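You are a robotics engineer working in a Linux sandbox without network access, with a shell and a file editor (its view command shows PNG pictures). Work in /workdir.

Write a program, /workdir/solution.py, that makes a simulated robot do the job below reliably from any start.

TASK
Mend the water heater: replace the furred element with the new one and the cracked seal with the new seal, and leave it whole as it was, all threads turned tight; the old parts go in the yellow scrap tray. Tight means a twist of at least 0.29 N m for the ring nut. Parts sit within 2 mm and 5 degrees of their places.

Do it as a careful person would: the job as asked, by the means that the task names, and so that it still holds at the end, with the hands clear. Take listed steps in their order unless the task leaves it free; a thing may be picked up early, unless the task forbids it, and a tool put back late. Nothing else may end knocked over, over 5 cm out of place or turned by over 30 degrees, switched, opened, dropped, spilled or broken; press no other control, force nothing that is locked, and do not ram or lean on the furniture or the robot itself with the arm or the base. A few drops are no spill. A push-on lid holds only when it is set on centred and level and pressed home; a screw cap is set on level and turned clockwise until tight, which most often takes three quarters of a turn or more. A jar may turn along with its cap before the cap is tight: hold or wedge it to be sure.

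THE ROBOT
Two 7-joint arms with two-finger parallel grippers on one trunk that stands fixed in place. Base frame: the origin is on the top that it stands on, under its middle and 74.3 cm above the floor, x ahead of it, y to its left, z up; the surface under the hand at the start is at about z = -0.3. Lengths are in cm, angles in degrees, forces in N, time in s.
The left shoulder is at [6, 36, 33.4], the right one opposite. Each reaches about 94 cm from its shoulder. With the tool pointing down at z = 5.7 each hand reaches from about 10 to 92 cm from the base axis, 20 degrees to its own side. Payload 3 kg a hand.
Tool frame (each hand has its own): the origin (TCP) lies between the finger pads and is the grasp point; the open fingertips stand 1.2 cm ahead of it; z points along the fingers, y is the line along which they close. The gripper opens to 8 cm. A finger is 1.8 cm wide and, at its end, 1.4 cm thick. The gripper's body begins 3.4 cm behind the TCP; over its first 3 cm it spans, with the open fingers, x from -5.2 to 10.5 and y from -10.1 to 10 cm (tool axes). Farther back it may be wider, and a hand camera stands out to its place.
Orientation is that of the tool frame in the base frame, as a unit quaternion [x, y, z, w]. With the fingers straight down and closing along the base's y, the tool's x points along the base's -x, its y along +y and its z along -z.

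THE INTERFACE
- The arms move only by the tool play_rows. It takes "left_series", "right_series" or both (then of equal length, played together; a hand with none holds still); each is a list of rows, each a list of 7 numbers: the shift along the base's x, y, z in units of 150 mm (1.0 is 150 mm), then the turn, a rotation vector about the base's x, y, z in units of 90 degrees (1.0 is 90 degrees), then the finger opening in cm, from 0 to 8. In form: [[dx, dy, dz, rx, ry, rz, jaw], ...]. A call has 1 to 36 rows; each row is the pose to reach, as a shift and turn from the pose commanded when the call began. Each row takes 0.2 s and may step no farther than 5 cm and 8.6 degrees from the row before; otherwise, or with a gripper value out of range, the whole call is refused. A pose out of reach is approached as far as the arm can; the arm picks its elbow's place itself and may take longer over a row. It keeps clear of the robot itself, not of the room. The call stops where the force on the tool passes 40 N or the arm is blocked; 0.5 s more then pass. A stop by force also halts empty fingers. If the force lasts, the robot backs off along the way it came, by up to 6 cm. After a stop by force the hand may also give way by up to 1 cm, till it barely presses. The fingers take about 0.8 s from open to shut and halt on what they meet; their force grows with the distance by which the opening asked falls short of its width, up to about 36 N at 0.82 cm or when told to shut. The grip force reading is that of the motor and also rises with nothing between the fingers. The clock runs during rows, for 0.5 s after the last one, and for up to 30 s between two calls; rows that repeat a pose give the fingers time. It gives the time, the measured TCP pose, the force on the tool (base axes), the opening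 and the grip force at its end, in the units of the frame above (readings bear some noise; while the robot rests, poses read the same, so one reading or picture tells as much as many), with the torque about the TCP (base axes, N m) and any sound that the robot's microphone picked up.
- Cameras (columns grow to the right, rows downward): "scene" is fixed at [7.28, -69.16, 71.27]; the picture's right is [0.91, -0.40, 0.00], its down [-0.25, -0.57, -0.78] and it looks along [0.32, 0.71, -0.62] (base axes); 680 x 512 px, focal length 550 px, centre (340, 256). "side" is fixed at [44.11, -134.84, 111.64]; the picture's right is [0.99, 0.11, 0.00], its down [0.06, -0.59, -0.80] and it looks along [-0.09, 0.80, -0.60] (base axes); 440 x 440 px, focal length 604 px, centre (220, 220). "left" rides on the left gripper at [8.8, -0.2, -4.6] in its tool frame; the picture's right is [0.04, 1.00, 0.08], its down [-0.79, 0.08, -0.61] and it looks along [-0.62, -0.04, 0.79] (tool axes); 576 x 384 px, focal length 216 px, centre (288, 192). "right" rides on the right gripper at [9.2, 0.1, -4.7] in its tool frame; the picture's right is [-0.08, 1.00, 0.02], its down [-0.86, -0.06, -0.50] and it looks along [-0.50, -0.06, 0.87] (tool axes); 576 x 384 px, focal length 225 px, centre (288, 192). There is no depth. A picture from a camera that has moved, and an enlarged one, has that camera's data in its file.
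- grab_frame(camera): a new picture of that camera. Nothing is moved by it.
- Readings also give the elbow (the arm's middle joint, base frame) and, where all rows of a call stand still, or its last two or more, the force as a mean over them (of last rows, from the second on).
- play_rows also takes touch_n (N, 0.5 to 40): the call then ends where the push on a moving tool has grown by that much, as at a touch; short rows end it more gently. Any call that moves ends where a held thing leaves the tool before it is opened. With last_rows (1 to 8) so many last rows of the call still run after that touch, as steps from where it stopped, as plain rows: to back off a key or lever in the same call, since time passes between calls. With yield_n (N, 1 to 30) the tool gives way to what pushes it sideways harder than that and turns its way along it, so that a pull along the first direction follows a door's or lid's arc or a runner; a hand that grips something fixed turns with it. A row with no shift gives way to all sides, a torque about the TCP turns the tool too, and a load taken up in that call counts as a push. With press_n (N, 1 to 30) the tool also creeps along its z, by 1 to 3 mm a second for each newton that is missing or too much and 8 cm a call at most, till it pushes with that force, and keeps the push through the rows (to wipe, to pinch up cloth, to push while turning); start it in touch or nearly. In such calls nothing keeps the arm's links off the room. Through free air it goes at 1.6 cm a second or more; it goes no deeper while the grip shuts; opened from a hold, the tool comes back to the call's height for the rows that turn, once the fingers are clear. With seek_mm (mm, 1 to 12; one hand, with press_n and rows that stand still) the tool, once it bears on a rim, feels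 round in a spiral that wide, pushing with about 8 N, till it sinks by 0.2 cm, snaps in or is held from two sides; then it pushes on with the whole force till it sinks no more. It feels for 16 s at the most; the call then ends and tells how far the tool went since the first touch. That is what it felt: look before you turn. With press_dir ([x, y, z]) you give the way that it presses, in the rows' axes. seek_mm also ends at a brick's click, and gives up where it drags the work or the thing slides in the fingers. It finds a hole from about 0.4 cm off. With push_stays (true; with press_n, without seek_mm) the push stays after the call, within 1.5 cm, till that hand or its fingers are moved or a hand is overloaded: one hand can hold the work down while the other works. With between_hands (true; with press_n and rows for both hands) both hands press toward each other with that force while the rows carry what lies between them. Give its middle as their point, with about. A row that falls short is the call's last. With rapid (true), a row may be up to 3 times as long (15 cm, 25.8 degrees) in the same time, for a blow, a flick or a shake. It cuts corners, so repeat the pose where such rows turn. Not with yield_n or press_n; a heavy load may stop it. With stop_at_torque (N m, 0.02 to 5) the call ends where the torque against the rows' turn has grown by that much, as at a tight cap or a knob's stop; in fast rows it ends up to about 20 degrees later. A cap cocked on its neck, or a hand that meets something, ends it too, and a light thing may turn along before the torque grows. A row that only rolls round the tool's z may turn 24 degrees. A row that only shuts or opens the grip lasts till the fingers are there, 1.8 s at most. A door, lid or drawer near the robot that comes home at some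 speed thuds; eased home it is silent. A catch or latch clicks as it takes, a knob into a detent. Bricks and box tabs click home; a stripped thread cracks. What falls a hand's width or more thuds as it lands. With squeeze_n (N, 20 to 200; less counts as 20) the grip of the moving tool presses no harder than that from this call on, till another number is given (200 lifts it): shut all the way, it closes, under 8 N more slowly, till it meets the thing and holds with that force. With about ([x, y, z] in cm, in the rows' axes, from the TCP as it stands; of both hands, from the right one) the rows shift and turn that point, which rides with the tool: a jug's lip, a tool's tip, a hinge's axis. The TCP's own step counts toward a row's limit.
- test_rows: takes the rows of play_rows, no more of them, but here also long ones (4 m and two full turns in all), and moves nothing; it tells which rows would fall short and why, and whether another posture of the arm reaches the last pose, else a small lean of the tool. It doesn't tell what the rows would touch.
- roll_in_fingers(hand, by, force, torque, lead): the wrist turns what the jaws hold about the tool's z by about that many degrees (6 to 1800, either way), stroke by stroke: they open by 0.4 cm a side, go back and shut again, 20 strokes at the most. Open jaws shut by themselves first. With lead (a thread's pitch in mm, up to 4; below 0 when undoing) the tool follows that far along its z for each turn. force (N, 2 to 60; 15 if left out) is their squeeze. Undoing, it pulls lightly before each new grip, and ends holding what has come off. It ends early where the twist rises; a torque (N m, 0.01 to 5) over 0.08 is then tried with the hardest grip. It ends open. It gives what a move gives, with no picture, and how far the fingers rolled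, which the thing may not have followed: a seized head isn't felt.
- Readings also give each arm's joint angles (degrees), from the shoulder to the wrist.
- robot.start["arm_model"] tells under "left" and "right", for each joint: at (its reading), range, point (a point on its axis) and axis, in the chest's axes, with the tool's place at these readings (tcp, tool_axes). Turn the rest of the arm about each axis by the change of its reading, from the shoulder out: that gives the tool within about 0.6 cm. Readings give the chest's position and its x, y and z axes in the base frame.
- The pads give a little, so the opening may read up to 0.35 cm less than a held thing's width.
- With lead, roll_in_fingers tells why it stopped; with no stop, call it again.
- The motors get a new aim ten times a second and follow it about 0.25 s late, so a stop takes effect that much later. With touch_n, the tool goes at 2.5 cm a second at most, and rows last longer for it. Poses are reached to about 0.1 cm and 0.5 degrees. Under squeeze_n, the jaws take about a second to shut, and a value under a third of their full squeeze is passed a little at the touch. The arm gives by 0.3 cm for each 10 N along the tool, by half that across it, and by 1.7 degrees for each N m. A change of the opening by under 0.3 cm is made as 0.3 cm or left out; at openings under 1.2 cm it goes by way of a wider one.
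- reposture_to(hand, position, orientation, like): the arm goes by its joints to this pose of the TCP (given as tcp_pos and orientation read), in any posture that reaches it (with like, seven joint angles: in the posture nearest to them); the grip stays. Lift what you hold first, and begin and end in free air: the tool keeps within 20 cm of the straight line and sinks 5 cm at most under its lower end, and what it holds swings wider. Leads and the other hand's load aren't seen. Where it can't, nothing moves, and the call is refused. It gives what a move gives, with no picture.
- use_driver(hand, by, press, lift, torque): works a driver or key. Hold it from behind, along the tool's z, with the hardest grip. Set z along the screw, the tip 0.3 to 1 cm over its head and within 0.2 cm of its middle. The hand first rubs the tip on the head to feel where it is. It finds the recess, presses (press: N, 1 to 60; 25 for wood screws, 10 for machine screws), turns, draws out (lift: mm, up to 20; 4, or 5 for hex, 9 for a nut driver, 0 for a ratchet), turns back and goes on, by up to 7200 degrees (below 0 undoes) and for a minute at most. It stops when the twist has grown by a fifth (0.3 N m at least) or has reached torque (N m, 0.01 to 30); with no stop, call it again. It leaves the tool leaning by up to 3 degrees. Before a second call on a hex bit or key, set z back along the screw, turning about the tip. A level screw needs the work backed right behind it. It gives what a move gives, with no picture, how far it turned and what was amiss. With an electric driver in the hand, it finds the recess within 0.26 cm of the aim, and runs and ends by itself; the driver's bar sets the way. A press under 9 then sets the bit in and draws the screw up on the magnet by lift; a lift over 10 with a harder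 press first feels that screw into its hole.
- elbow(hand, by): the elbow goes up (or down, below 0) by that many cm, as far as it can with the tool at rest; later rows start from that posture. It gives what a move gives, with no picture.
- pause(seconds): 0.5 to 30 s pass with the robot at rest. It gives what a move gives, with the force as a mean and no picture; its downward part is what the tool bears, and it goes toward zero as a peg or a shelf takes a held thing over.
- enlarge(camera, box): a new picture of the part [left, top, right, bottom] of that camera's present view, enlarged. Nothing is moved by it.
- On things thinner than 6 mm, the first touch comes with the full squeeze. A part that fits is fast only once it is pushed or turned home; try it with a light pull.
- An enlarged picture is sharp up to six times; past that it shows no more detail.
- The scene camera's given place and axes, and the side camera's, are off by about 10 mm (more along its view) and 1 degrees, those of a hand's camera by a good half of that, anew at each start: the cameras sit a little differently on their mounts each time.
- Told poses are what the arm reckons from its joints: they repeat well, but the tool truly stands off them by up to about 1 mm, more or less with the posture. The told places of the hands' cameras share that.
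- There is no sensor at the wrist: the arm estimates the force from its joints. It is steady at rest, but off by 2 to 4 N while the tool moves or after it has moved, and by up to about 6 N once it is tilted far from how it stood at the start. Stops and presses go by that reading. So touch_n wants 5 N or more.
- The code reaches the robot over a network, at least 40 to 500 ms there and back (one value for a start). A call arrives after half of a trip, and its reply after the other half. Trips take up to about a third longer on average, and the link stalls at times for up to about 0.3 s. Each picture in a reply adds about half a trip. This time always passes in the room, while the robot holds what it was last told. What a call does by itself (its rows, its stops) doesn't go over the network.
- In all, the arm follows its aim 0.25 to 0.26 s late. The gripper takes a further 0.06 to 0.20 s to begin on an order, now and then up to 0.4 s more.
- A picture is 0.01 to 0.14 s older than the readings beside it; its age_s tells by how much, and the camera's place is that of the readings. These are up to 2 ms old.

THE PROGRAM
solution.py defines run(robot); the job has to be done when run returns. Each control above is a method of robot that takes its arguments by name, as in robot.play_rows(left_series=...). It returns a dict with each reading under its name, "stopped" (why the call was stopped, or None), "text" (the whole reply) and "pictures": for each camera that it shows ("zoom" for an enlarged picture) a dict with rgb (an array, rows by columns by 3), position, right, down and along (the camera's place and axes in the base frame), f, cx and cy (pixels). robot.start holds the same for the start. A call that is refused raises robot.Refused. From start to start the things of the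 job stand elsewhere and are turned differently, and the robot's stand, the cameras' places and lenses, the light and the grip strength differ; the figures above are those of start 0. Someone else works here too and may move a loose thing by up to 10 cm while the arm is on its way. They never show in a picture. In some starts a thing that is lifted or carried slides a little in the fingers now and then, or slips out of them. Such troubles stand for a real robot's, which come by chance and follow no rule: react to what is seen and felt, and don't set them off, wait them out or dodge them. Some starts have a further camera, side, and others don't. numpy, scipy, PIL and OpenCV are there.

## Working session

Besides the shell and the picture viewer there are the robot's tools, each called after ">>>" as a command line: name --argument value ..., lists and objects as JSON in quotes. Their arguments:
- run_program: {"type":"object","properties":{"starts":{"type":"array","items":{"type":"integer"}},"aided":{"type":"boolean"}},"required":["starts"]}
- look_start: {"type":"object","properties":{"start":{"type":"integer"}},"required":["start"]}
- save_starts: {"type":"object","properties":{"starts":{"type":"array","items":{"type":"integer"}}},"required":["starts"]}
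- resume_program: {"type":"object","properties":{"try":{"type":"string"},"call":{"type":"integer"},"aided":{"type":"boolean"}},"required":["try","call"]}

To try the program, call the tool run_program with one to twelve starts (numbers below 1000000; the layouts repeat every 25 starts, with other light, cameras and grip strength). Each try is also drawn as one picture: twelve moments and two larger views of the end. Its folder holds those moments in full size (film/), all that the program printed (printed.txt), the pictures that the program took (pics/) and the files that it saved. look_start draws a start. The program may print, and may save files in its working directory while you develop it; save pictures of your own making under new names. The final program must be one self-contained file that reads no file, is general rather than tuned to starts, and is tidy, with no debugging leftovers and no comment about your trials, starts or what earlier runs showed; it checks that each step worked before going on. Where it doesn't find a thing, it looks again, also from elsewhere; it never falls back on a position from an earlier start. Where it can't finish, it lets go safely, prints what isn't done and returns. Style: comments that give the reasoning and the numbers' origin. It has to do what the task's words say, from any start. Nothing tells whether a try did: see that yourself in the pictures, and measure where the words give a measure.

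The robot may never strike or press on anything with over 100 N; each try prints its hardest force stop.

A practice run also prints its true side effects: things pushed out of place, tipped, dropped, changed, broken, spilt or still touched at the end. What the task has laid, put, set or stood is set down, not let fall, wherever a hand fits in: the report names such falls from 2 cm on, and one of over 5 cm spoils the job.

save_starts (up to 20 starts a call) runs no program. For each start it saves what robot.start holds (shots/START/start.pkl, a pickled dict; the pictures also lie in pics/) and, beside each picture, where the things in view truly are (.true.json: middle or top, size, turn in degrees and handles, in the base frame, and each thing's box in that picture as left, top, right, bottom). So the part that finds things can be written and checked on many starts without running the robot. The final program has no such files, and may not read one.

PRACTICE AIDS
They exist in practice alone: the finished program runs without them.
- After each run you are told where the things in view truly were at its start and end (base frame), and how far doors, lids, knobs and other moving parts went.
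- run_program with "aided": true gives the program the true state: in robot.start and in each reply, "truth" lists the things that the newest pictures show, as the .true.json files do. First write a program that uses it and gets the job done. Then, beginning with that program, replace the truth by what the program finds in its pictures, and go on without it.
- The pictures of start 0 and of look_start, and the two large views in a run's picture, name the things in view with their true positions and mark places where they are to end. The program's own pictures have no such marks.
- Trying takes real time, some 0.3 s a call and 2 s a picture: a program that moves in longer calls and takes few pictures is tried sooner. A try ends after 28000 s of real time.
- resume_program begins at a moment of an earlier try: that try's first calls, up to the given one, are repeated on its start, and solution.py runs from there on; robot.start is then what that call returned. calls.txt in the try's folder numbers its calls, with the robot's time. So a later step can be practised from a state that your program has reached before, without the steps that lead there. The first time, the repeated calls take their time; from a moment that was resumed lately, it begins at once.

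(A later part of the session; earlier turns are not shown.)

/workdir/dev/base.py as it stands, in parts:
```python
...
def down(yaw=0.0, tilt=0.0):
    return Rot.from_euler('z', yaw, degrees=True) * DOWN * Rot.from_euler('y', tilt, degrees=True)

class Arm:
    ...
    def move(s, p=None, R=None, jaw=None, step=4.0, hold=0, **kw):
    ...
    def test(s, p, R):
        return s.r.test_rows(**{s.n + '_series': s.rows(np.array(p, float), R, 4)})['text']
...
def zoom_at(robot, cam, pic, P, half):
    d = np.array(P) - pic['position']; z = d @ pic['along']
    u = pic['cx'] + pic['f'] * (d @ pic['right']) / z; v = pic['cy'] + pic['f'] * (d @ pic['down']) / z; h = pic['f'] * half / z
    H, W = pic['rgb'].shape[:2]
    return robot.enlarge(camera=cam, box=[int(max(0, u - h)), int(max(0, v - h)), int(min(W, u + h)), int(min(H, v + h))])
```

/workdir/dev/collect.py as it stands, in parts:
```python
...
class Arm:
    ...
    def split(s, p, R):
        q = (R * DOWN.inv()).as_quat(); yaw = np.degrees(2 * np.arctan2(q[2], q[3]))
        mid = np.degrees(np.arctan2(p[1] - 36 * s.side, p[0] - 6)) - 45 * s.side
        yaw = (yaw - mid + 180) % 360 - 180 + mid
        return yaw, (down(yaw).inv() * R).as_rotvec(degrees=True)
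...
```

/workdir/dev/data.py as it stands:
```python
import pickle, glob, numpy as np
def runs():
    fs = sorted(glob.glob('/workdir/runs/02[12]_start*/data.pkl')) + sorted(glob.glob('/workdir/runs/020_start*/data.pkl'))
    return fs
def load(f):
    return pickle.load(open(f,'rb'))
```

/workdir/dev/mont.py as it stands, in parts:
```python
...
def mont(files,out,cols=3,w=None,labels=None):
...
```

View /tmp/m.png

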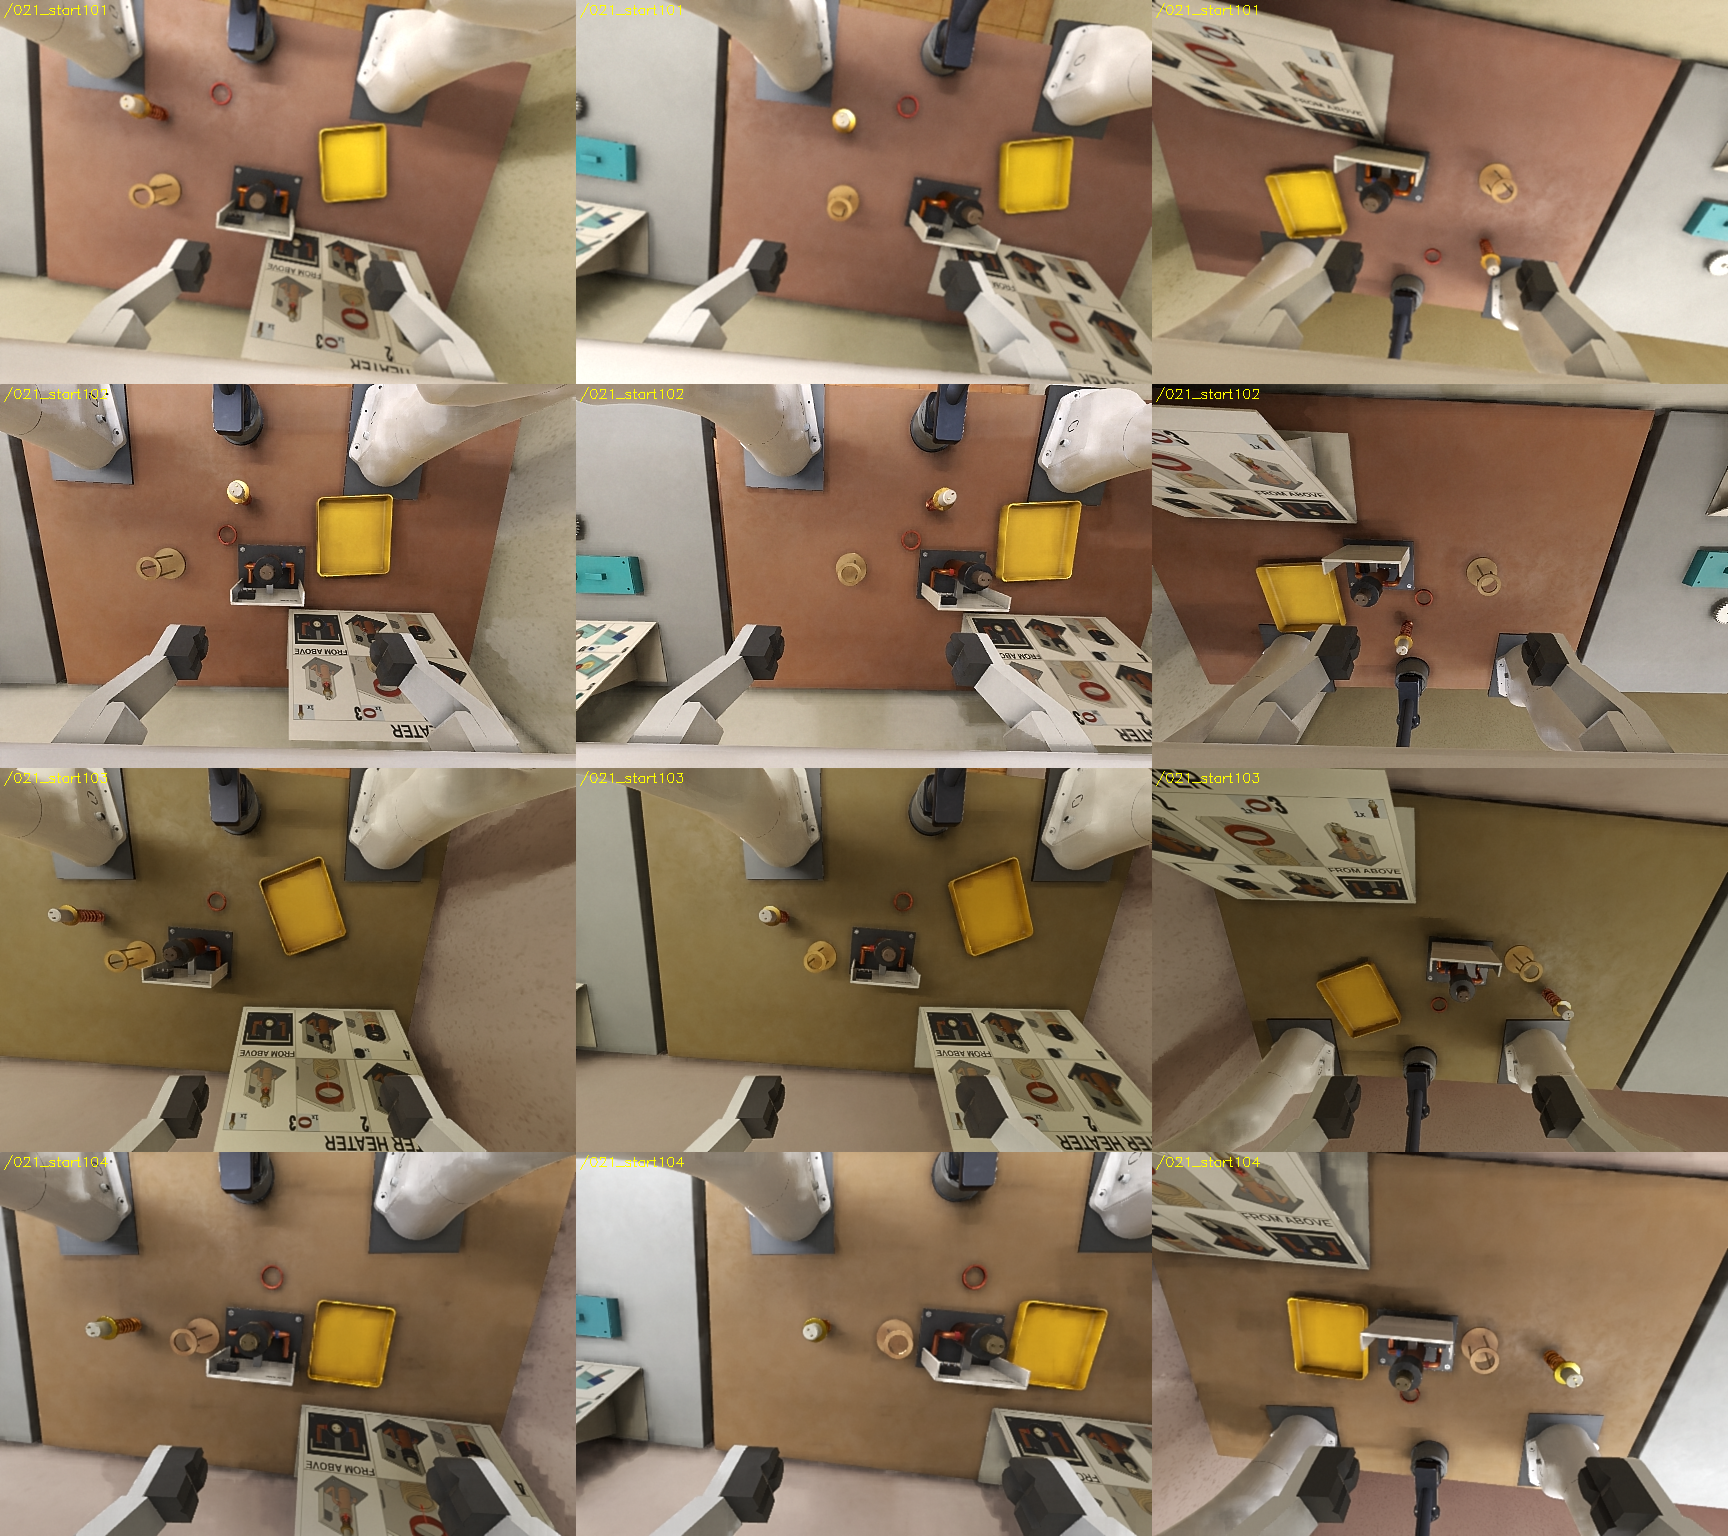

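```bash
cd /workdir && python3 - <<'EOF'
import sys; sys.path.insert(0,'dev')
from data import *; from mont import mont
import cv2
fs=runs()
d=load(fs[1])
ims=[x['pic']['rgb'][:,:,::-1] for x in d['D'] if x['tag'] in('heater','nut') and x['hand']=='right']
ims+= [x['pic']['rgb'][:,:,::-1] for x in d['D'] if x['tag'] in('new element',)][:1]
mont(ims,'/tmp/m.png',3,None)
s=pickle.load(open('shots/0/start.pkl','rb'))
print(s['arm_model']['right'])
print([k for k in s])
EOF
```

```text
{'at': [4.48, 1.01, 4.66, 110.1, -0.11, 68.89, 9.18], 'range': [[-164.0, 164.0], [-99.0, 99.0], [-164.0, 164.0], [6.0, 174.0], [-164.0, 164.0], [-33.0, 179.0], [-209.0, 119.0]], 'point': [[6.0, -36.0, 0.0], [6.0, -36.0, 0.0], [6.55, -35.96, 31.6], [14.7, -34.65, 31.45], [53.0, -28.47, 25.33], [53.0, -28.47, 25.33], [61.69, -27.07, 14.63]], 'axis': [[0.0, 0.0, 1.0], [-0.0781, 0.9969, 0.0], [0.0175, 0.0014, 0.9998], [-0.1589, 0.9873, 0.0014], [0.921, 0.1487, -0.36], [-0.1595, 0.9872, -0.0003], [0.0002, -0.0003, -1.0]], 'slides': [False, False, False, False, False, False, False], 'tcp': [61.69, -27.08, 4.63], 'tool_axes': [[-1.0, 0.0, -0.0002], [0.0, 1.0, -0.0003], [0.0002, -0.0003, -1.0]]}
['stopped', 'text', 'time', 'left_tcp_pos', 'left_orientation', 'left_force', 'left_ft_torque', 'left_finger_gap', 'left_finger_force', 'left_joint angles', 'left_elbow', 'right_tcp_pos', 'right_orientation', 'right_force', 'right_ft_torque', 'right_finger_gap', 'right_finger_force', 'right_joint angles', 'right_elbow', 'chest position', 'chest axes', 'pictures', 'arm_model']
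```

View /tmp/m.png

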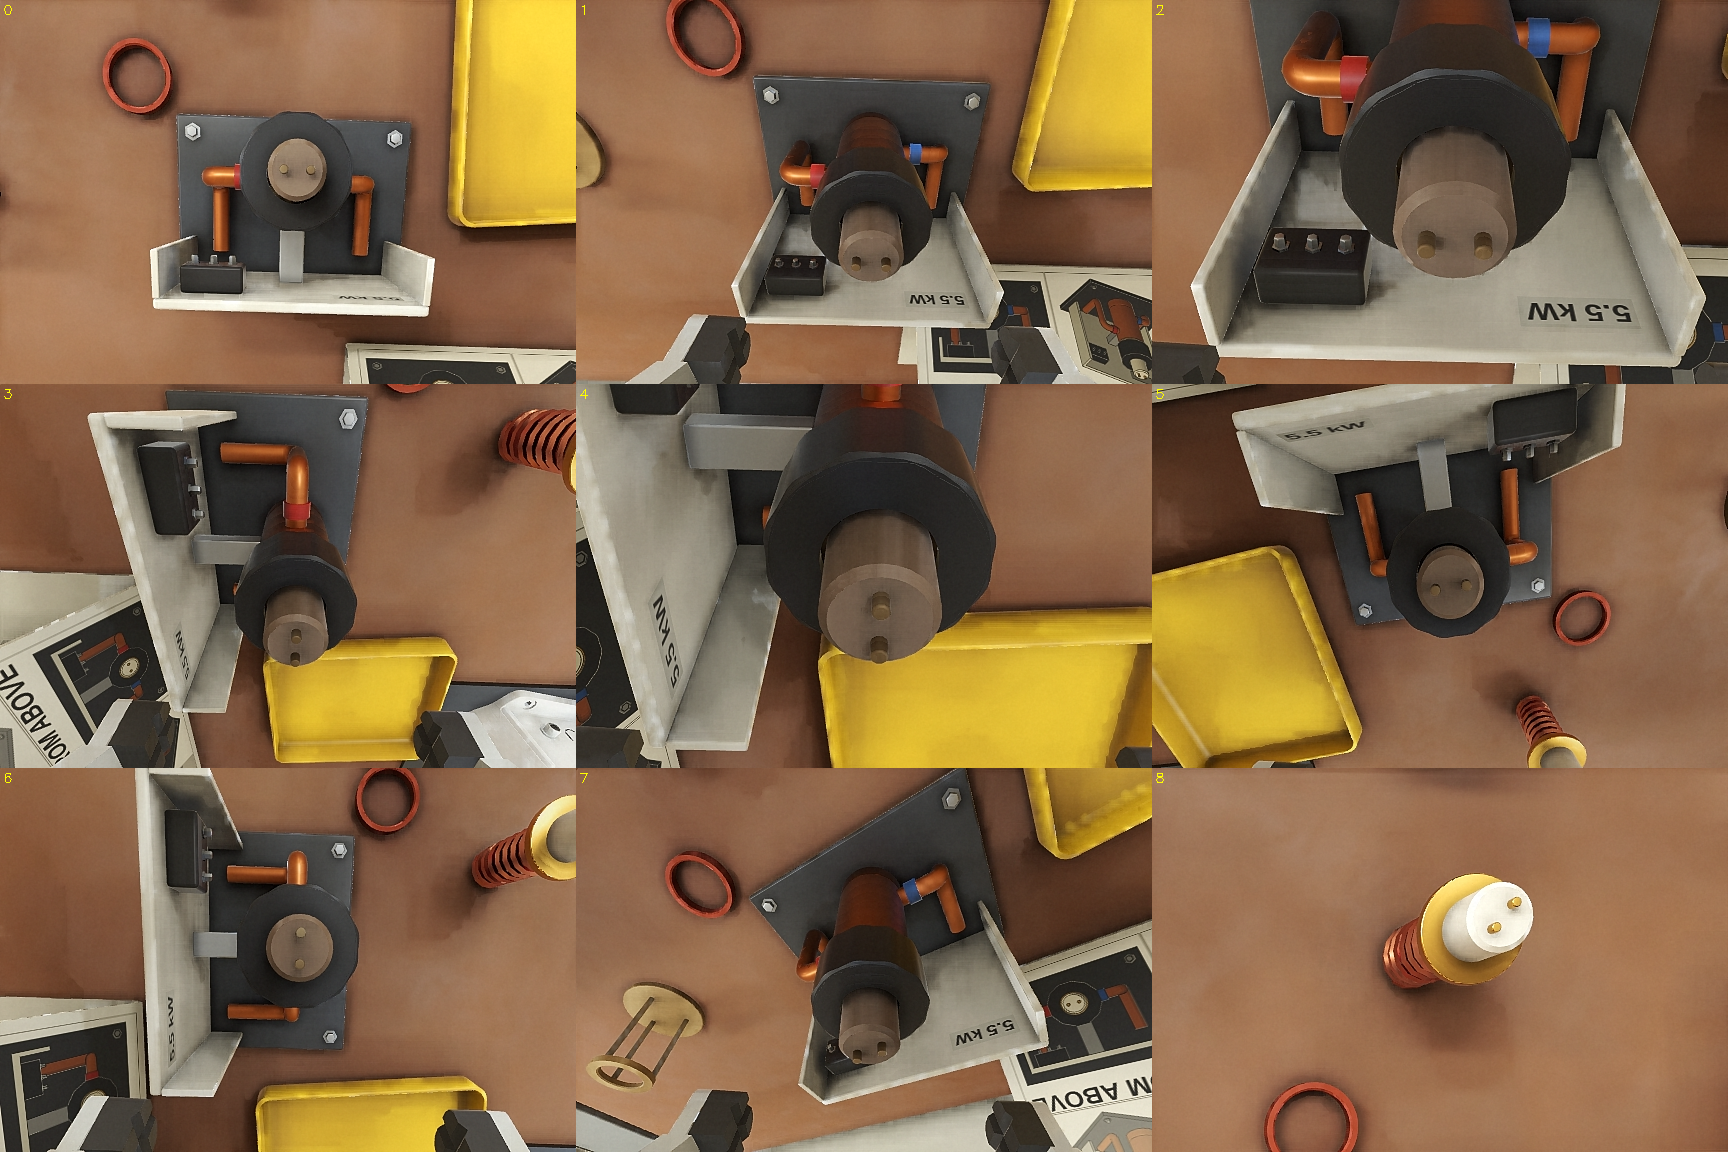

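```bash
cd /workdir && ls runs/014_start0/film runs/013_start0/pics | head -60; cat > solution.py <<'EOF'
EOF
cat dev/base.py > solution.py; cat >> solution.py <<'EOF'
def run(robot):
    a = Arm(robot, 'right'); b = Arm(robot, 'left'); a.quiet = b.quiet = True
    b.move([40, 36, 68], down(0))
    D=[]
    for yaw, jaw in ((0, 8), (90, 8), (90, 2), (45, 3.5)):
        a.move([45, -45, 35], down(yaw), jaw=jaw, hold=3)
        r = zoom_at(robot, 'side', robot.start['pictures']['side'], a.m + [0, 0, 14], 22)
        D.append((r['pictures']['zoom'], a.m, a.mR.as_quat()))
    # the left hand's camera looks at the right hand from the side
    R = Rot.from_euler('z', 90, degrees=True) * down(0, -55)
    b.move([42, 5, 40], down(90, 0)); b.move([42, 0, 38], down(-90, 0)); b.move([42, 0, 38], down(-90, 0)*Rot.from_euler('y',0,degrees=True))
    b.move([42, 5, 40], down(90, 0))
    print(b.test([42,-5,45], down(90,122)))
    print(b.test([42,-5,45], down(-90,-58)))
    b.move([42, 5, 45], down(-90, 0)); b.move([42, -5, 45], down(-90, -58))
    for yaw, jaw in ((0, 8), (90, 8), (90, 2), (-90, 3.5)):
        a.move([42, -40, 33], down(yaw), jaw=jaw, hold=3)
        pic = robot.grab_frame(camera='left')['pictures']['left']
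        r = zoom_at(robot, 'left', pic, a.m + [0, 0, 10], 16)
        D.append((r['pictures']['zoom'], a.m, a.mR.as_quat()))
    pickle.dump(D, open('hand.pkl', 'wb'))
EOF
```

```text
runs/013_start0/pics:
120_scene.json
120_scene.png
130_left.json
130_left.png
135_left.json
135_left.png
136_left.json
136_left.png
137_zoom.json
137_zoom.png
141_left.json
141_left.png
144_left.json
144_left.png
145_left.json
145_left.png
146_zoom.json
146_zoom.png

runs/014_start0/film:
00_236s.png
01_248s.png
02_261s.png
03_261s.png
04_272s.png
05_288s.png
06_304s.png
07_321s.png
08_384s.png
09_384s.png
10_422s.png
11_424s.png
```

>>> run_program --starts '[0]' --aided true

```text
start 0: the program ran to its end; ended at 51 s after 29 calls; force stops 0; side effects: none; picture: runs/023_start0/film.png
truly, at the start (base frame, cm): new seal middle [21.3, -27.7, 0.1], turned -154.0 degrees; new element middle [24.3, -16.7, 5.7], turned 133.0 degrees; ring nut middle [34.1, 2.6, 11.6], turned -91.0 degrees; furred element middle [34.1, 2.6, 10.1], turned -91.0 degrees; yellow scrap tray top [28.9, 22.1, 0.1], turned -80.0 degrees; leaflet middle [57.1, 29.4, 13.2], turned -84.0 degrees; element stand middle [44.1, -21.7, 4.2], turned -4.0 degrees
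truly, at the end (base frame, cm): new seal middle [21.3, -27.7, 0.1], turned -154.0 degrees; new element middle [24.3, -16.7, 5.7], turned 133.0 degrees; ring nut middle [34.1, 2.6, 11.6], turned -91.0 degrees; furred element middle [34.1, 2.6, 10.1], turned -91.0 degrees; yellow scrap tray top [28.9, 22.1, 0.1], turned -80.0 degrees; element stand middle [44.1, -21.7, 4.2], turned -4.0 degrees
left hand would fall short: row 17, 18, 19, 20, 21, 22, 23, 24, 25, 26, 27, 28, 29, 30, 31, 32, 33 (row 17: the arm would meet the robot's body; short by 0.1 cm and 148.0 degrees; another posture of the arm reaches the last pose)
every row is in reach
```

```bash
cd /workdir && python3 - <<'EOF'
import sys; sys.path.insert(0,'dev')
from data import *; from mont import mont
import cv2
from scipy.spatial.transform import Rotation as Rot
D=pickle.load(open('runs/023_start0/hand.pkl','rb'))
ims=[]
def proj(pic,P):
    d=np.atleast_2d(P)-pic['position']; z=d@pic['along']
    return np.c_[pic['cx']+pic['f']*(d@pic['right'])/z, pic['cy']+pic['f']*(d@pic['down'])/z]
for pic,p,q in D[4:]:
    # rectify onto the vertical plane y = p[1]
    xs=np.arange(-16,16,0.05); zs=np.arange(28,-3,-0.05)
    X,Z=np.meshgrid(xs,zs); P=np.stack([p[0]+X,np.full_like(X,p[1]),p[2]+Z],-1).reshape(-1,3)
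    uv=proj(pic,P).reshape(X.shape+(2,)).astype(np.float32)
    im=cv2.remap(pic['rgb'][:,:,::-1],uv[...,0]-.5,uv[...,1]-.5,cv2.INTER_CUBIC)
    for k in range(-15,16,5): cv2.line(im,(int((k+16)*20),0),(int((k+16)*20),999),(0,255,0),1)
    for k in range(0,28,5): cv2.line(im,(0,int((28-k)*20)),(999,int((28-k)*20)),(0,255,0),1)
    ims.append(im)
mont(ims,'/tmp/m.png',2,None)
EOF
```

```text
(no output)
```

View /tmp/m.png

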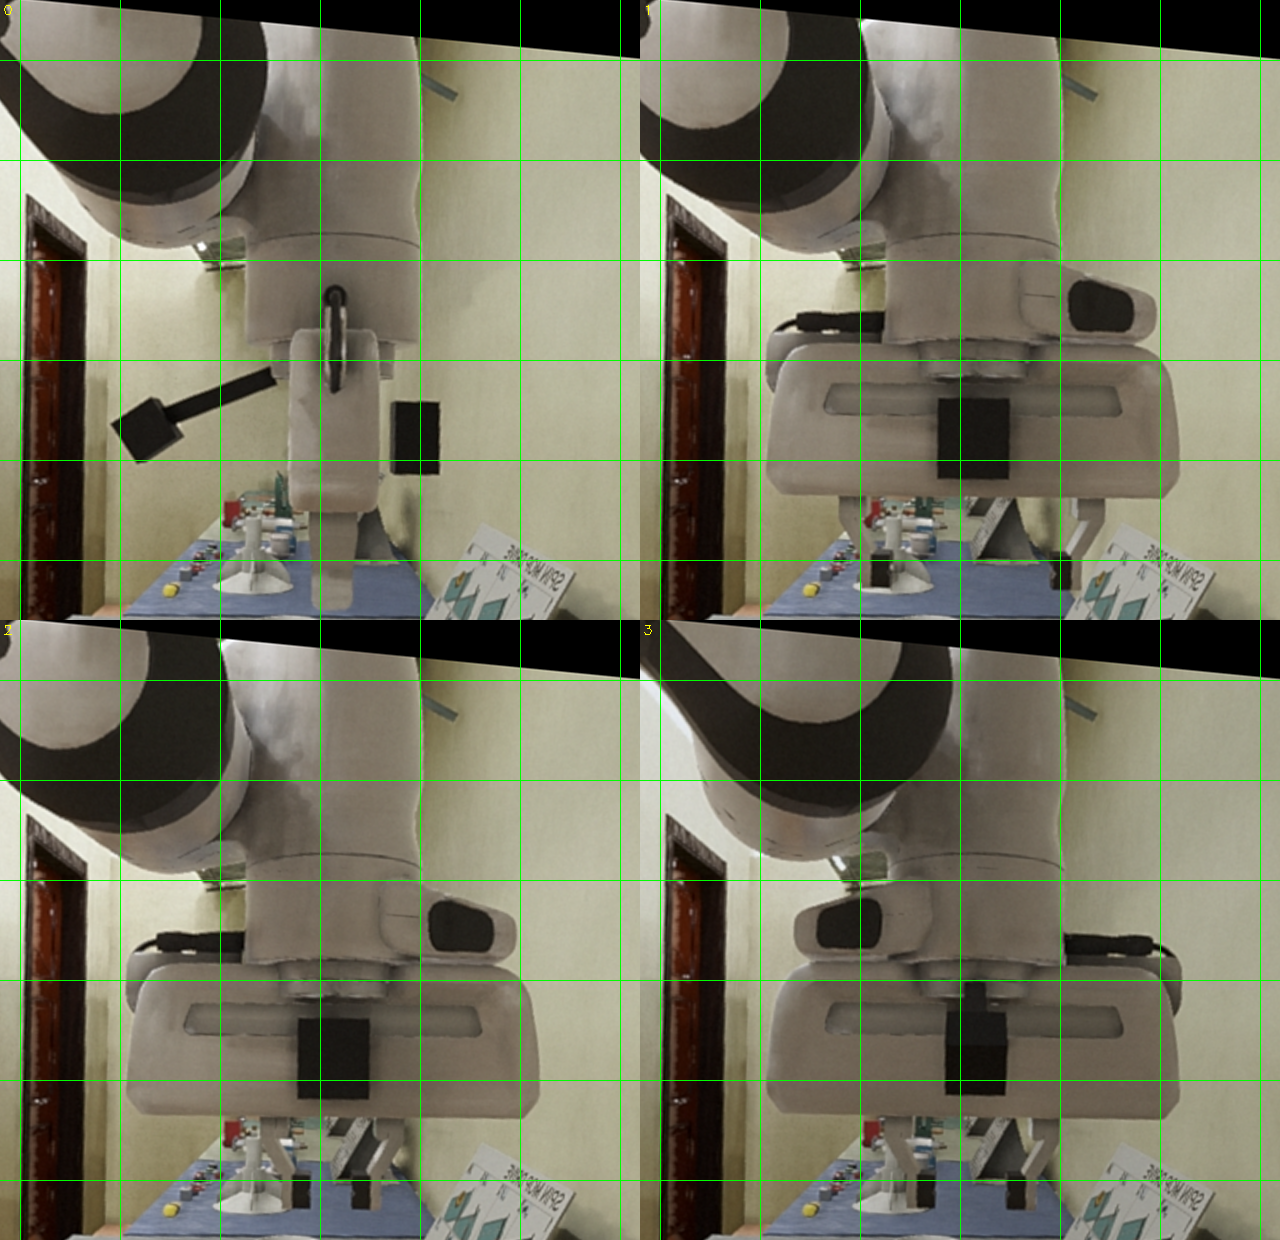

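```bash
mkdir -p /workdir/dev/src && cd /workdir
cat > dev/src/a_geom.py <<'EOF'
import itertools

import cv2
import numpy as np
from scipy.spatial.transform import Rotation


class Setback(Exception):
    """A step went wrong in a way that a new look and another attempt may cure."""


class GiveUp(Exception):
    """The job cannot be finished."""


# ----------------------------------------------------------------------------
# Geometry. A pose is a 4 x 4 matrix; lengths are in cm and angles in degrees.
# ----------------------------------------------------------------------------

X, Y, Z = np.eye(3)


def shift(offset):
    pose = np.eye(4)
    pose[:3, 3] = offset
    return pose


def turn(vector):
    """The turn about a vector by its length in degrees."""
    pose = np.eye(4)
    pose[:3, :3] = Rotation.from_rotvec(vector, degrees=True).as_matrix()
    return pose


def turn_between(start, end):
    """The rotation vector, in base axes, that takes one pose's axes to another's."""
    return Rotation.from_matrix(end[:3, :3] @ start[:3, :3].T).as_rotvec(degrees=True)


def carry(pose, points):
    return points @ pose[:3, :3].T + pose[:3, 3]


def place_of(pose):
    return pose[:3, 3].copy()


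def length(vectors):
    return np.linalg.norm(vectors, axis=-1)


def unit(vectors):
    return vectors / np.maximum(length(vectors), 1e-9)[..., None]


def heading(vector):
    return np.degrees(np.arctan2(vector[1], vector[0]))


def lean(pose):
    """The angle between a pose's z axis and the vertical."""
    return np.degrees(np.arccos(np.clip(pose[2, 2], -1, 1)))


def wrap(angle, period=360):
    return (angle + period / 2) % period - period / 2


def pointing_down(place, yaw=0.0, tilt=0.0):
    """A tool pose. Tilt is about the closing line and raises the camera's side."""
    return shift(place) @ turn(yaw * Z) @ turn((180 + tilt) * Y)


def box_points(low, high, spacing=1.5):
    """Points all over the faces of a box."""
    ticks = [np.linspace(a, b, int(np.ceil(abs(b - a) / spacing)) + 1) for a, b in zip(low, high)]
    points = np.array(list(itertools.product(*ticks)))
    return points[(np.isclose(points, low) | np.isclose(points, high)).any(axis=1)]


def spokes(count):
    """Unit vectors spread evenly round the z axis."""
    angles = np.arange(count) * 2 * np.pi / count
    return np.c_[np.cos(angles), np.sin(angles), np.zeros(count)]


class Solid:
    """A convex body, given by the outward normals and offsets of its faces."""

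    def __init__(self, normals, offsets):
        self.normals, self.offsets = np.array(normals, float), np.array(offsets, float)

    @classmethod
    def box(cls, low, high):
        return cls(np.r_[-np.eye(3), np.eye(3)], np.r_[-np.array(low), high])

    @classmethod
    def drum(cls, radius, bottom, top):
        return cls(np.r_[spokes(16), [-Z, Z]], [radius] * 16 + [-bottom, top])

    def at(self, pose, size=1.0):
        normals = self.normals @ pose[:3, :3].T
        return Solid(normals, self.offsets * size + normals @ pose[:3, 3])

    def distance(self, points):
        """How far points lie outside; near corners it errs on the safe side."""
        return (points @ self.normals.T - self.offsets).max(axis=-1)

    def hides(self, eye, points, skin):
        """Which points the body, grown by skin, hides from an eye."""
        room = self.offsets + skin - self.normals @ eye
        rate = (points - eye) @ self.normals.T
        crossing = room / np.where(np.abs(rate) < 1e-9, 1e-9, rate)
        enters = np.where(rate < 0, crossing, 0).max(axis=1, initial=0)
        leaves = np.where(rate >= 0, crossing, 1).min(axis=1, initial=1)
        return enters < leaves
EOF
cat > dev/src/b_motion.py <<'EOF'


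# ----------------------------------------------------------------------------
# The arms
# ----------------------------------------------------------------------------

ROW_CM, ROW_DEGREES = 15.0, 90.0  # the units of play_rows
FINGERTIP = 1.2                   # the fingertips stand this far ahead of the TCP
TOUCH_N = 6.0                     # clear of the 2 to 4 N that the force is off in motion


class Arm:
    """One arm: its readings, its kinematics, its bulk and checked moves."""

    def __init__(self, robot, name):
        self.robot, self.name = robot, name
        start = robot.start
        self.read(start)
        self.jaw = min(8.0, self.gap)
        self.parked = False

        model = start['arm_model'][name]
        chest = shift(start['chest position'])
        chest[:3, :3] = np.transpose(start['chest axes'])
        tool = shift(model['tcp'])
        tool[:3, :3] = np.transpose(model['tool_axes'])
        self.model_tool = chest @ tool
        self.model_joints = np.array(model['at'])
        self.joint_points = carry(chest, np.array(model['point']))
        self.joint_axes = unit(np.array(model['axis']) @ chest[:3, :3].T)
        self.joint_ranges = np.array(model['range'])
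        self.shoulder = self.joint_points[0]
        # The tool's yaw, counted from the arm's heading, at the middle of the last joint's range.
        self.easy_yaw = -self.joint_ranges[6].mean() * self.joint_axes[0, 2]

        self.mount = np.linalg.inv(self.pose) @ camera_pose(start['pictures'][name])

    def read(self, reply):
        self.pose = shift(reply[self.name + '_tcp_pos'])
        self.pose[:3, :3] = Rotation.from_quat(reply[self.name + '_orientation']).as_matrix()
        self.gap = reply[self.name + '_finger_gap']
        self.force = np.array(reply[self.name + '_force'])
        self.twist = reply[self.name + '_ft_torque'][2]
        self.joints = np.array(reply[self.name + '_joint angles'])

    # -- kinematics ----------------------------------------------------------

    def forward(self, joints):
        """For many postures: the tool poses, and a point on and the axis of each joint."""
        moved = np.tile(np.eye(4), (len(joints), 1, 1))
        points, axes = [], []
        for angles, point, axis in zip((joints - self.model_joints).T, self.joint_points, self.joint_axes):
            points.append(moved[:, :3, :3] @ point + moved[:, :3, 3])
            axes.append(moved[:, :3, :3] @ axis)
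            step = np.tile(np.eye(4), (len(joints), 1, 1))
            step[:, :3, :3] = Rotation.from_rotvec(np.outer(angles, axis), degrees=True).as_matrix()
            step[:, :3, 3] = point - step[:, :3, :3] @ point
            moved = moved @ step
        return moved @ self.model_tool, np.stack(points, 1), np.stack(axes, 1)

    def postures(self, poses):
        """Elbow-up postures for tool poses: joint angles, joint places, degrees left to the limits."""
        poses = np.array(poses)
        joints = np.tile([0.0, 20, 0, 120, 0, 40, 0], (len(poses), 1))  # half stretched, tool down
        sense = self.joint_axes[0, 2]
        for row, pose in zip(joints, poses):
            bearing = heading(place_of(pose) - self.shoulder)
            row[0], row[6] = sense * bearing, sense * (bearing - self.yaw_and_swing(pose)[0])
        free = [0, 1, 3, 4, 5, 6]  # the third joint stays at zero, which keeps the elbow up
        for _ in range(15):
            tools, points, axes = self.forward(joints)
            spin = Rotation.from_matrix(poses[:, :3, :3] @ tools[:, :3, :3].transpose(0, 2, 1)).as_rotvec()
            # A radian counts as 30 cm, about a link's length.
            error = np.c_[(poses[:, :3, 3] - tools[:, :3, 3]) / 30, spin]
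            rates = np.concatenate([np.cross(axes, tools[:, None, :3, 3] - points) / 30, axes], 2)[:, free]
            step = np.linalg.solve(rates @ rates.transpose(0, 2, 1) + 1e-3 * np.eye(6), rates @ error[..., None])
            joints[:, free] += np.degrees(np.clip(step[..., 0], -0.5, 0.5))
        spare = np.minimum(joints - self.joint_ranges[:, 0], self.joint_ranges[:, 1] - joints)
        return joints, points, np.where(length(error) < 0.01, spare.min(axis=1), -99)

    def yaw_and_swing(self, pose):
        """A tool pose as a yaw, unwrapped into the wrist's range, and a swing off the vertical."""
        quaternion = Rotation.from_matrix((pose @ turn(-180 * Y))[:3, :3]).as_quat()
        middle = heading(place_of(pose) - self.shoulder) + self.easy_yaw
        yaw = middle + wrap(2 * np.degrees(np.arctan2(quaternion[2], quaternion[3])) - middle)
        level = pointing_down(place_of(pose), yaw)
        return yaw, level[:3, :3].T @ turn_between(level, pose)

    # -- bulk ----------------------------------------------------------------

    @staticmethod
    def finger_boxes(opening):
        """Each finger's tip, as the robot's data give it, and its cranked shank."""
        half = opening / 2
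        right = [((-0.9, half, -0.7), (0.9, half + 1.4, FINGERTIP)),
                 ((-1.1, half + 0.3, -3.4), (1.1, half + 2.7, -0.3))]
        return right + [((a[0], -b[1], a[2]), (b[0], -a[1], b[2])) for a, b in right]

    def body_boxes(self):
        """Gripper body, side box, camera, its bracket and the wrist, as seen from the side."""
        lens = place_of(self.mount)
        return [((-2.2, -10.3, -14), (2.2, 10.3, -3.4)),
                ((-5.2, -1.8, -8), (-2.2, 1.8, -4.4)),
                (lens + (-1.9, -1.6, -3.5), lens + (2.0, 1.6, 0.4)),
                ((2.2, -0.6, -9.6), (7.5, 0.6, -6.6)),
                ((-4.2, -4.2, -29), (4.2, 4.2, -11))]

    # -- moves ---------------------------------------------------------------

    def path(self, start, end, pace):
        """Poses from start to end, at most pace apart. They swing round the shoulder,
        so that the arm never has to fold up more on the way than at either end."""
        def unpack(pose):
            offset = place_of(pose) - self.shoulder
            yaw, swing = self.yaw_and_swing(pose)
            return np.r_[length(offset[:2]), heading(offset), offset[2], yaw, swing]

        first, last = unpack(start), unpack(end)
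        if length(place_of(end) - place_of(start)) < 20 and length(turn_between(start, end)) < 20:
            last[3] = first[3] + wrap(last[3] - first[3])  # a small move never goes the long way round
        change = last - first
        travel = length(change[:3] * (1, np.radians(max(first[0], last[0])), 1))
        count = int(max(travel / pace, (abs(change[3]) + length(change[4:])) / 8.0)) + 1  # 8.6 degrees a row
        poses = []
        for share in np.arange(1, count + 1) / count:
            now = first + share * change
            place = self.shoulder + carry(turn(now[1] * Z), np.array([now[0], 0, now[2]]))
            poses.append(pointing_down(place, now[3]) @ turn(now[4:]))
        return poses

    def rows(self, start, poses):
        return [[*(place_of(pose) - place_of(start)) / ROW_CM, *turn_between(start, pose) / ROW_DEGREES, self.jaw]
                for pose in poses]

    def play(self, rows, **options):
        """Plays rows. Returns whether a stop that was asked for ended them; other stops are setbacks."""
        reply = self.robot.play_rows(**{self.name + '_series': np.array(rows, float).tolist()}, **options)
        self.read(reply)
        self.parked = False
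        stop = reply['stopped']
        LOG(self, rows, options, reply)  # DEV
        if stop and 'as was asked' not in stop:
            raise Setback(stop.split(';')[0])
        if 'out of reach' in reply['text']:
            raise Setback('a pose was out of reach')
        return bool(stop)

    def follow(self, poses, **options):
        """Goes through poses, in calls short enough to keep each turn under 180 degrees."""
        start = self.pose
        for index in range(0, len(poses), 21):
            part = poses[index:index + 21]
            if self.play(self.rows(start, part + part[-1:]), **options):  # the repeated row lets it settle
                return True
            start = part[-1]
        return False

    def move(self, pose, pace=3.0, **options):
        return self.follow(self.path(self.pose, pose, pace), **options)

    def rise(self, height, pace=2.0, **options):
        return self.move(shift(height * Z) @ self.pose, pace, **options)

    def can_follow(self, poses):
        """Asks the robot, which also knows its own body, whether the poses are in reach."""
        stride = len(poses) // 36 + 1
        rows = self.rows(self.pose, poses[::-1][::stride][::-1])
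        answer = self.robot.test_rows(**{self.name + '_series': np.array(rows, float).tolist()})
        if 'fall short' in answer['text']: DBG('   test', self.name, np.round(place_of(poses[-1]), 1), answer['text'][answer['text'].find('('):][:150])  # DEV
        return 'fall short' not in answer['text']

    def straighten(self):
        """Brings back the elbow-up posture where the controller has let the elbow wander off."""
        joints, _, spare = self.postures([self.pose])
        if spare[0] > 3 and np.abs(joints[0] - self.joints).max() > 25:
            DBG('   straighten', self.name, self.joints, np.round(joints[0]))  # DEV
            try:
                self.read(self.robot.reposture_to(
                    hand=self.name, position=place_of(self.pose).tolist(), like=joints[0].tolist(),
                    orientation=Rotation.from_matrix(self.pose[:3, :3]).as_quat().tolist()))
            except self.robot.Refused as e:
                DBG('   refused', e)  # DEV
                pass  # nothing has moved, and the present posture still serves

    def set_jaw(self, opening, **options):
        self.jaw = float(np.clip(opening, 0, 8))
        self.play([[0, 0, 0, 0, 0, 0, self.jaw]] * 3, **options)

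    def roll(self, angle, pace, lead=0.0, **options):
        """Turns about the vertical through the TCP, rising by lead for each turn anticlockwise."""
        count = int(np.ceil(abs(angle) / pace))
        angles = np.arange(1, count + 1) * angle / count
        return self.play([[0, 0, lead * a / 360 / ROW_CM, 0, 0, a / ROW_DEGREES, self.jaw] for a in angles], **options)


def camera_pose(picture):
    pose = shift(picture['position'])
    axes = np.array([picture['right'], picture['down'], picture['along']]).T
    pose[:3, :3] = Rotation.from_matrix(axes).as_matrix()
    return pose
EOF
python3 - <<'EOF'
import pickle, numpy as np, time, glob, json
src=open('/workdir/dev/src/a_geom.py').read()+open('/workdir/dev/src/b_motion.py').read()
exec(src)
class R: pass
r=R(); r.start=pickle.load(open('/workdir/shots/0/start.pkl','rb'))
print({k:v for k,v in r.start['pictures']['right'].items() if k!='rgb'})
for n in ('left','right'):
    a=Arm(r,n); print(a.easy_yaw, a.joint_axes[0], a.joint_ranges[6])
    print(a.postures([a.pose])[0].round(1), a.joints)
    t=time.time(); P=[pointing_down([34,2,13],y,0) for y in range(0,360,30)]
    j,p,s=a.postures(P); print(time.time()-t, j[0].round(), s.round())
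for k in range(25):
    T={t['name']:t for f in glob.glob(f'/workdir/shots/{k}/pics/*.true.json') for t in json.load(open(f))['things']}
    def d(n):
        c=np.array(T[n].get('centre',T[n].get('top')))[:2]; return f"{c} R{np.hypot(*(c-[6,-36])):.0f} L{np.hypot(*(c-[6,36])):.0f}"
    print(k,'H',T['ring nut']['centre'][:2],'seal',d('new seal'),'el',d('new element'),'tray',d('yellow scrap tray'),'st',T['element stand']['centre'][:2])
EOF
```

```text
{'position': array([ 52.61, -26.92,  42.82]), 'right': array([ 0.0794,  0.9966, -0.0231]), 'down': array([ 0.8632, -0.0572,  0.5016]), 'along': array([ 0.4986, -0.0597, -0.8649]), 'f': 224.7, 'cx': 288.0, 'cy': 192.0, 'age_s': 0.048}
-45.0 [ 0.  0. -1.] [-209.  119.]
[[ 11.9  -1.3   0.  114.9  -0.   66.4  12. ]] [ 7.500e+00 -1.300e+00  4.400e+00  1.149e+02  1.000e-01  6.640e+01
  1.190e+01]
0.012452363967895508 [ 51.   4.   0. 149.   0.  27.  51.] [ 25.  25.   8. -10.  20.  25.  25.  25.  25.  25.  25.  25.]
45.0 [0. 0. 1.] [-209.  119.]
[[  9.1   1.    0.  110.1  -0.   68.9   9.1]] [ 4.500e+00  1.000e+00  4.700e+00  1.101e+02 -1.000e-01  6.890e+01
  9.200e+00]
0.011844873428344727 [ 54.   8.   0. 143.   0.  29.  54.] [31. 31. 31. 31. 31. 31. 31. 31. 23. -7.  5. 31.]
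0 H [34.1, 2.6] seal [ 21.3 -27.7] R17 L66 el [ 24.3 -16.7] R27 L56 tray [28.9 22.1] R62 L27 st [44.1, -21.7]
1 H [36.1, 6.6] seal [13.5 -6.8] R30 L43 el [ 20.  -21.5] R20 L59 tray [27.  28.3] R68 L22 st [39.5, -20.6]Traceback (most recent call last):
  File "<stdin>", line 16, in <module>
KeyError: 'element stand'
```

```bash
cd /workdir && python3 - <<'EOF'
import sys; sys.path.insert(0,'dev')
from data import *
rows=[]
for f in runs():
    T=load(f)['T']; k=int(f.split('start')[1].split('/')[0])
    def d(n):
        c=np.array(T[n].get('centre',T[n].get('top')))[:2]; return f"({c[0]:.0f},{c[1]:.0f}) R{np.hypot(*(c-[6,-36])):.0f} L{np.hypot(*(c-[6,36])):.0f}"
    rows.append((k%25,f"{k} H{T['ring nut']['centre'][:2]} seal{d('new seal')} el{d('new element')} tray{d('yellow scrap tray')} st{np.round(T['element stand']['centre'][:2])} lf{np.round(T['leaflet']['centre'][:2])} {T['leaflet']['yaw']}"))
for r in sorted(rows): print(r[1])
EOF
```

```text
0 H[34.1, 2.6] seal(21,-28) R17 L66 el(24,-17) R27 L56 tray(29,22) R62 L27 st[ 44. -22.] lf[57. 29.] -84.0
101 H[36.1, 6.6] seal(14,-7) R30 L43 el(20,-22) R20 L59 tray(27,28) R68 L22 st[ 40. -21.] lf[57. 29.] -96.0
102 H[33.7, 8.7] seal(27,-3) R39 L44 el(18,2) R39 L36 tray(26,29) R68 L21 st[ 35. -18.] lf[56. 34.] -89.0
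103 H[32.3, -10.9] seal(21,-6) R34 L45 el(25,-36) R19 L75 tray(23,16) R54 L26 st[ 35. -27.] lf[59. 21.] -91.0
104 H[33.2, 2.8] seal(21,5) R43 L34 el(32,-29) R27 L70 tray(36,23) R66 L33 st[ 35. -12.] lf[64. 34.] -95.0
105 H[36.1, -3.3] seal(29,-19) R28 L59 el(26,-32) R20 L71 tray(42,16) R63 L42 st[ 49. -23.] lf[65. 22.] -100.0
106 H[35.1, -3.1] seal(21,-8) R32 L47 el(20,-19) R22 L57 tray(18,16) R54 L23 st[ 49. -13.] lf[57. 19.] -91.0
107 H[29.3, -3.9] seal(24,-17) R27 L56 el(44,-16) R43 L65 tray(29,22) R63 L27 st[ 37. -27.] lf[52. 22.] -90.0
108 H[32.2, 0.2] seal(29,-18) R29 L59 el(19,-4) R34 L43 tray(24,17) R56 L26 st[ 49. -17.] lf[52. 36.] -91.0
9 H[31.3, -7.5] seal(55,-9) R56 L66 el(48,-21) R45 L71 tray(16,17) R54 L21 st[ 31. -26.] lf[50. 30.] -93.0
110 H[32.5, 6.6] seal(28,-8) R36 L49 el(52,-13) R52 L67 tray(30,29) R69 L26 st[ 39. -14.] lf[52. 44.] -86.0
111 H[36.6, -5.4] seal(26,-10) R33 L51 el(29,-29) R24 L69 tray(31,18) R60 L31 st[ 50. -12.] lf[62. 24.] -84.0
112 H[33.6, -1.5] seal(32,-27) R28 L68 el(26,-14) R29 L54 tray(34,16) R60 L35 st[ 48. -12.] lf[57. 19.] -91.0
113 H[33.4, -4.8] seal(19,-14) R26 L51 el(18,-29) R14 L66 tray(22,18) R56 L24 st[ 39. -21.] lf[52. 20.] -81.0
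114 H[35.0, -6.9] seal(31,-23) R28 L64 el(49,-12) R49 L64 tray(35,17) R61 L35 st[ 42. -32.] lf[61. 23.] -97.0
115 H[36.1, 0.6] seal(23,8) R48 L33 el(56,-23) R51 L77 tray(31,23) R64 L28 st[ 40. -17.] lf[59. 29.] -91.0
116 H[35.9, 0.0] seal(28,-8) R35 L50 el(47,-15) R46 L66 tray(34,18) R61 L33 st[ 35. -22.] lf[63. 22.] -99.0
117 H[30.3, -1.7] seal(20,-13) R27 L51 el(48,-15) R47 L66 tray(28,17) R57 L29 st[ 39. -21.] lf[56. 31.] -99.0
118 H[36.1, 7.1] seal(18,-18) R21 L56 el(48,3) R57 L53 tray(30,28) R69 L25 st[45. -8.] lf[60. 35.] -84.0
119 H[26.8, -9.5] seal(16,-20) R19 L57 el(44,-20) R41 L67 tray(24,19) R58 L25 st[ 27. -31.] lf[51. 24.] -94.0
120 H[32.4, 0.1] seal(25,-2) R39 L42 el(25,-22) R23 L61 tray(27,19) R59 L27 st[46. -8.] lf[58. 29.] -88.0
20 H[32.4, 0.1] seal(25,-2) R39 L42 el(25,-22) R23 L61 tray(27,19) R59 L27 st[46. -8.] lf[58. 29.] -88.0
121 H[32.6, 4.9] seal(17,4) R42 L34 el(31,12) R54 L34 tray(24,28) R66 L20 st[ 41. -15.] lf[58. 23.] -99.0
122 H[34.5, -1.8] seal(51,-7) R54 L63 el(24,-11) R30 L51 tray(21,16) R54 L25 st[ 34. -19.] lf[56. 27.] -76.0
123 H[34.6, 6.5] seal(28,13) R54 L32 el(53,-20) R50 L73 tray(33,30) R71 L28 st[ 36. -17.] lf[60. 28.] -94.0
124 H[35.2, 9.2] seal(30,-3) R40 L46 el(29,-16) R31 L57 tray(28,38) R77 L22 st[44. -9.] lf[58. 36.] -82.0
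```

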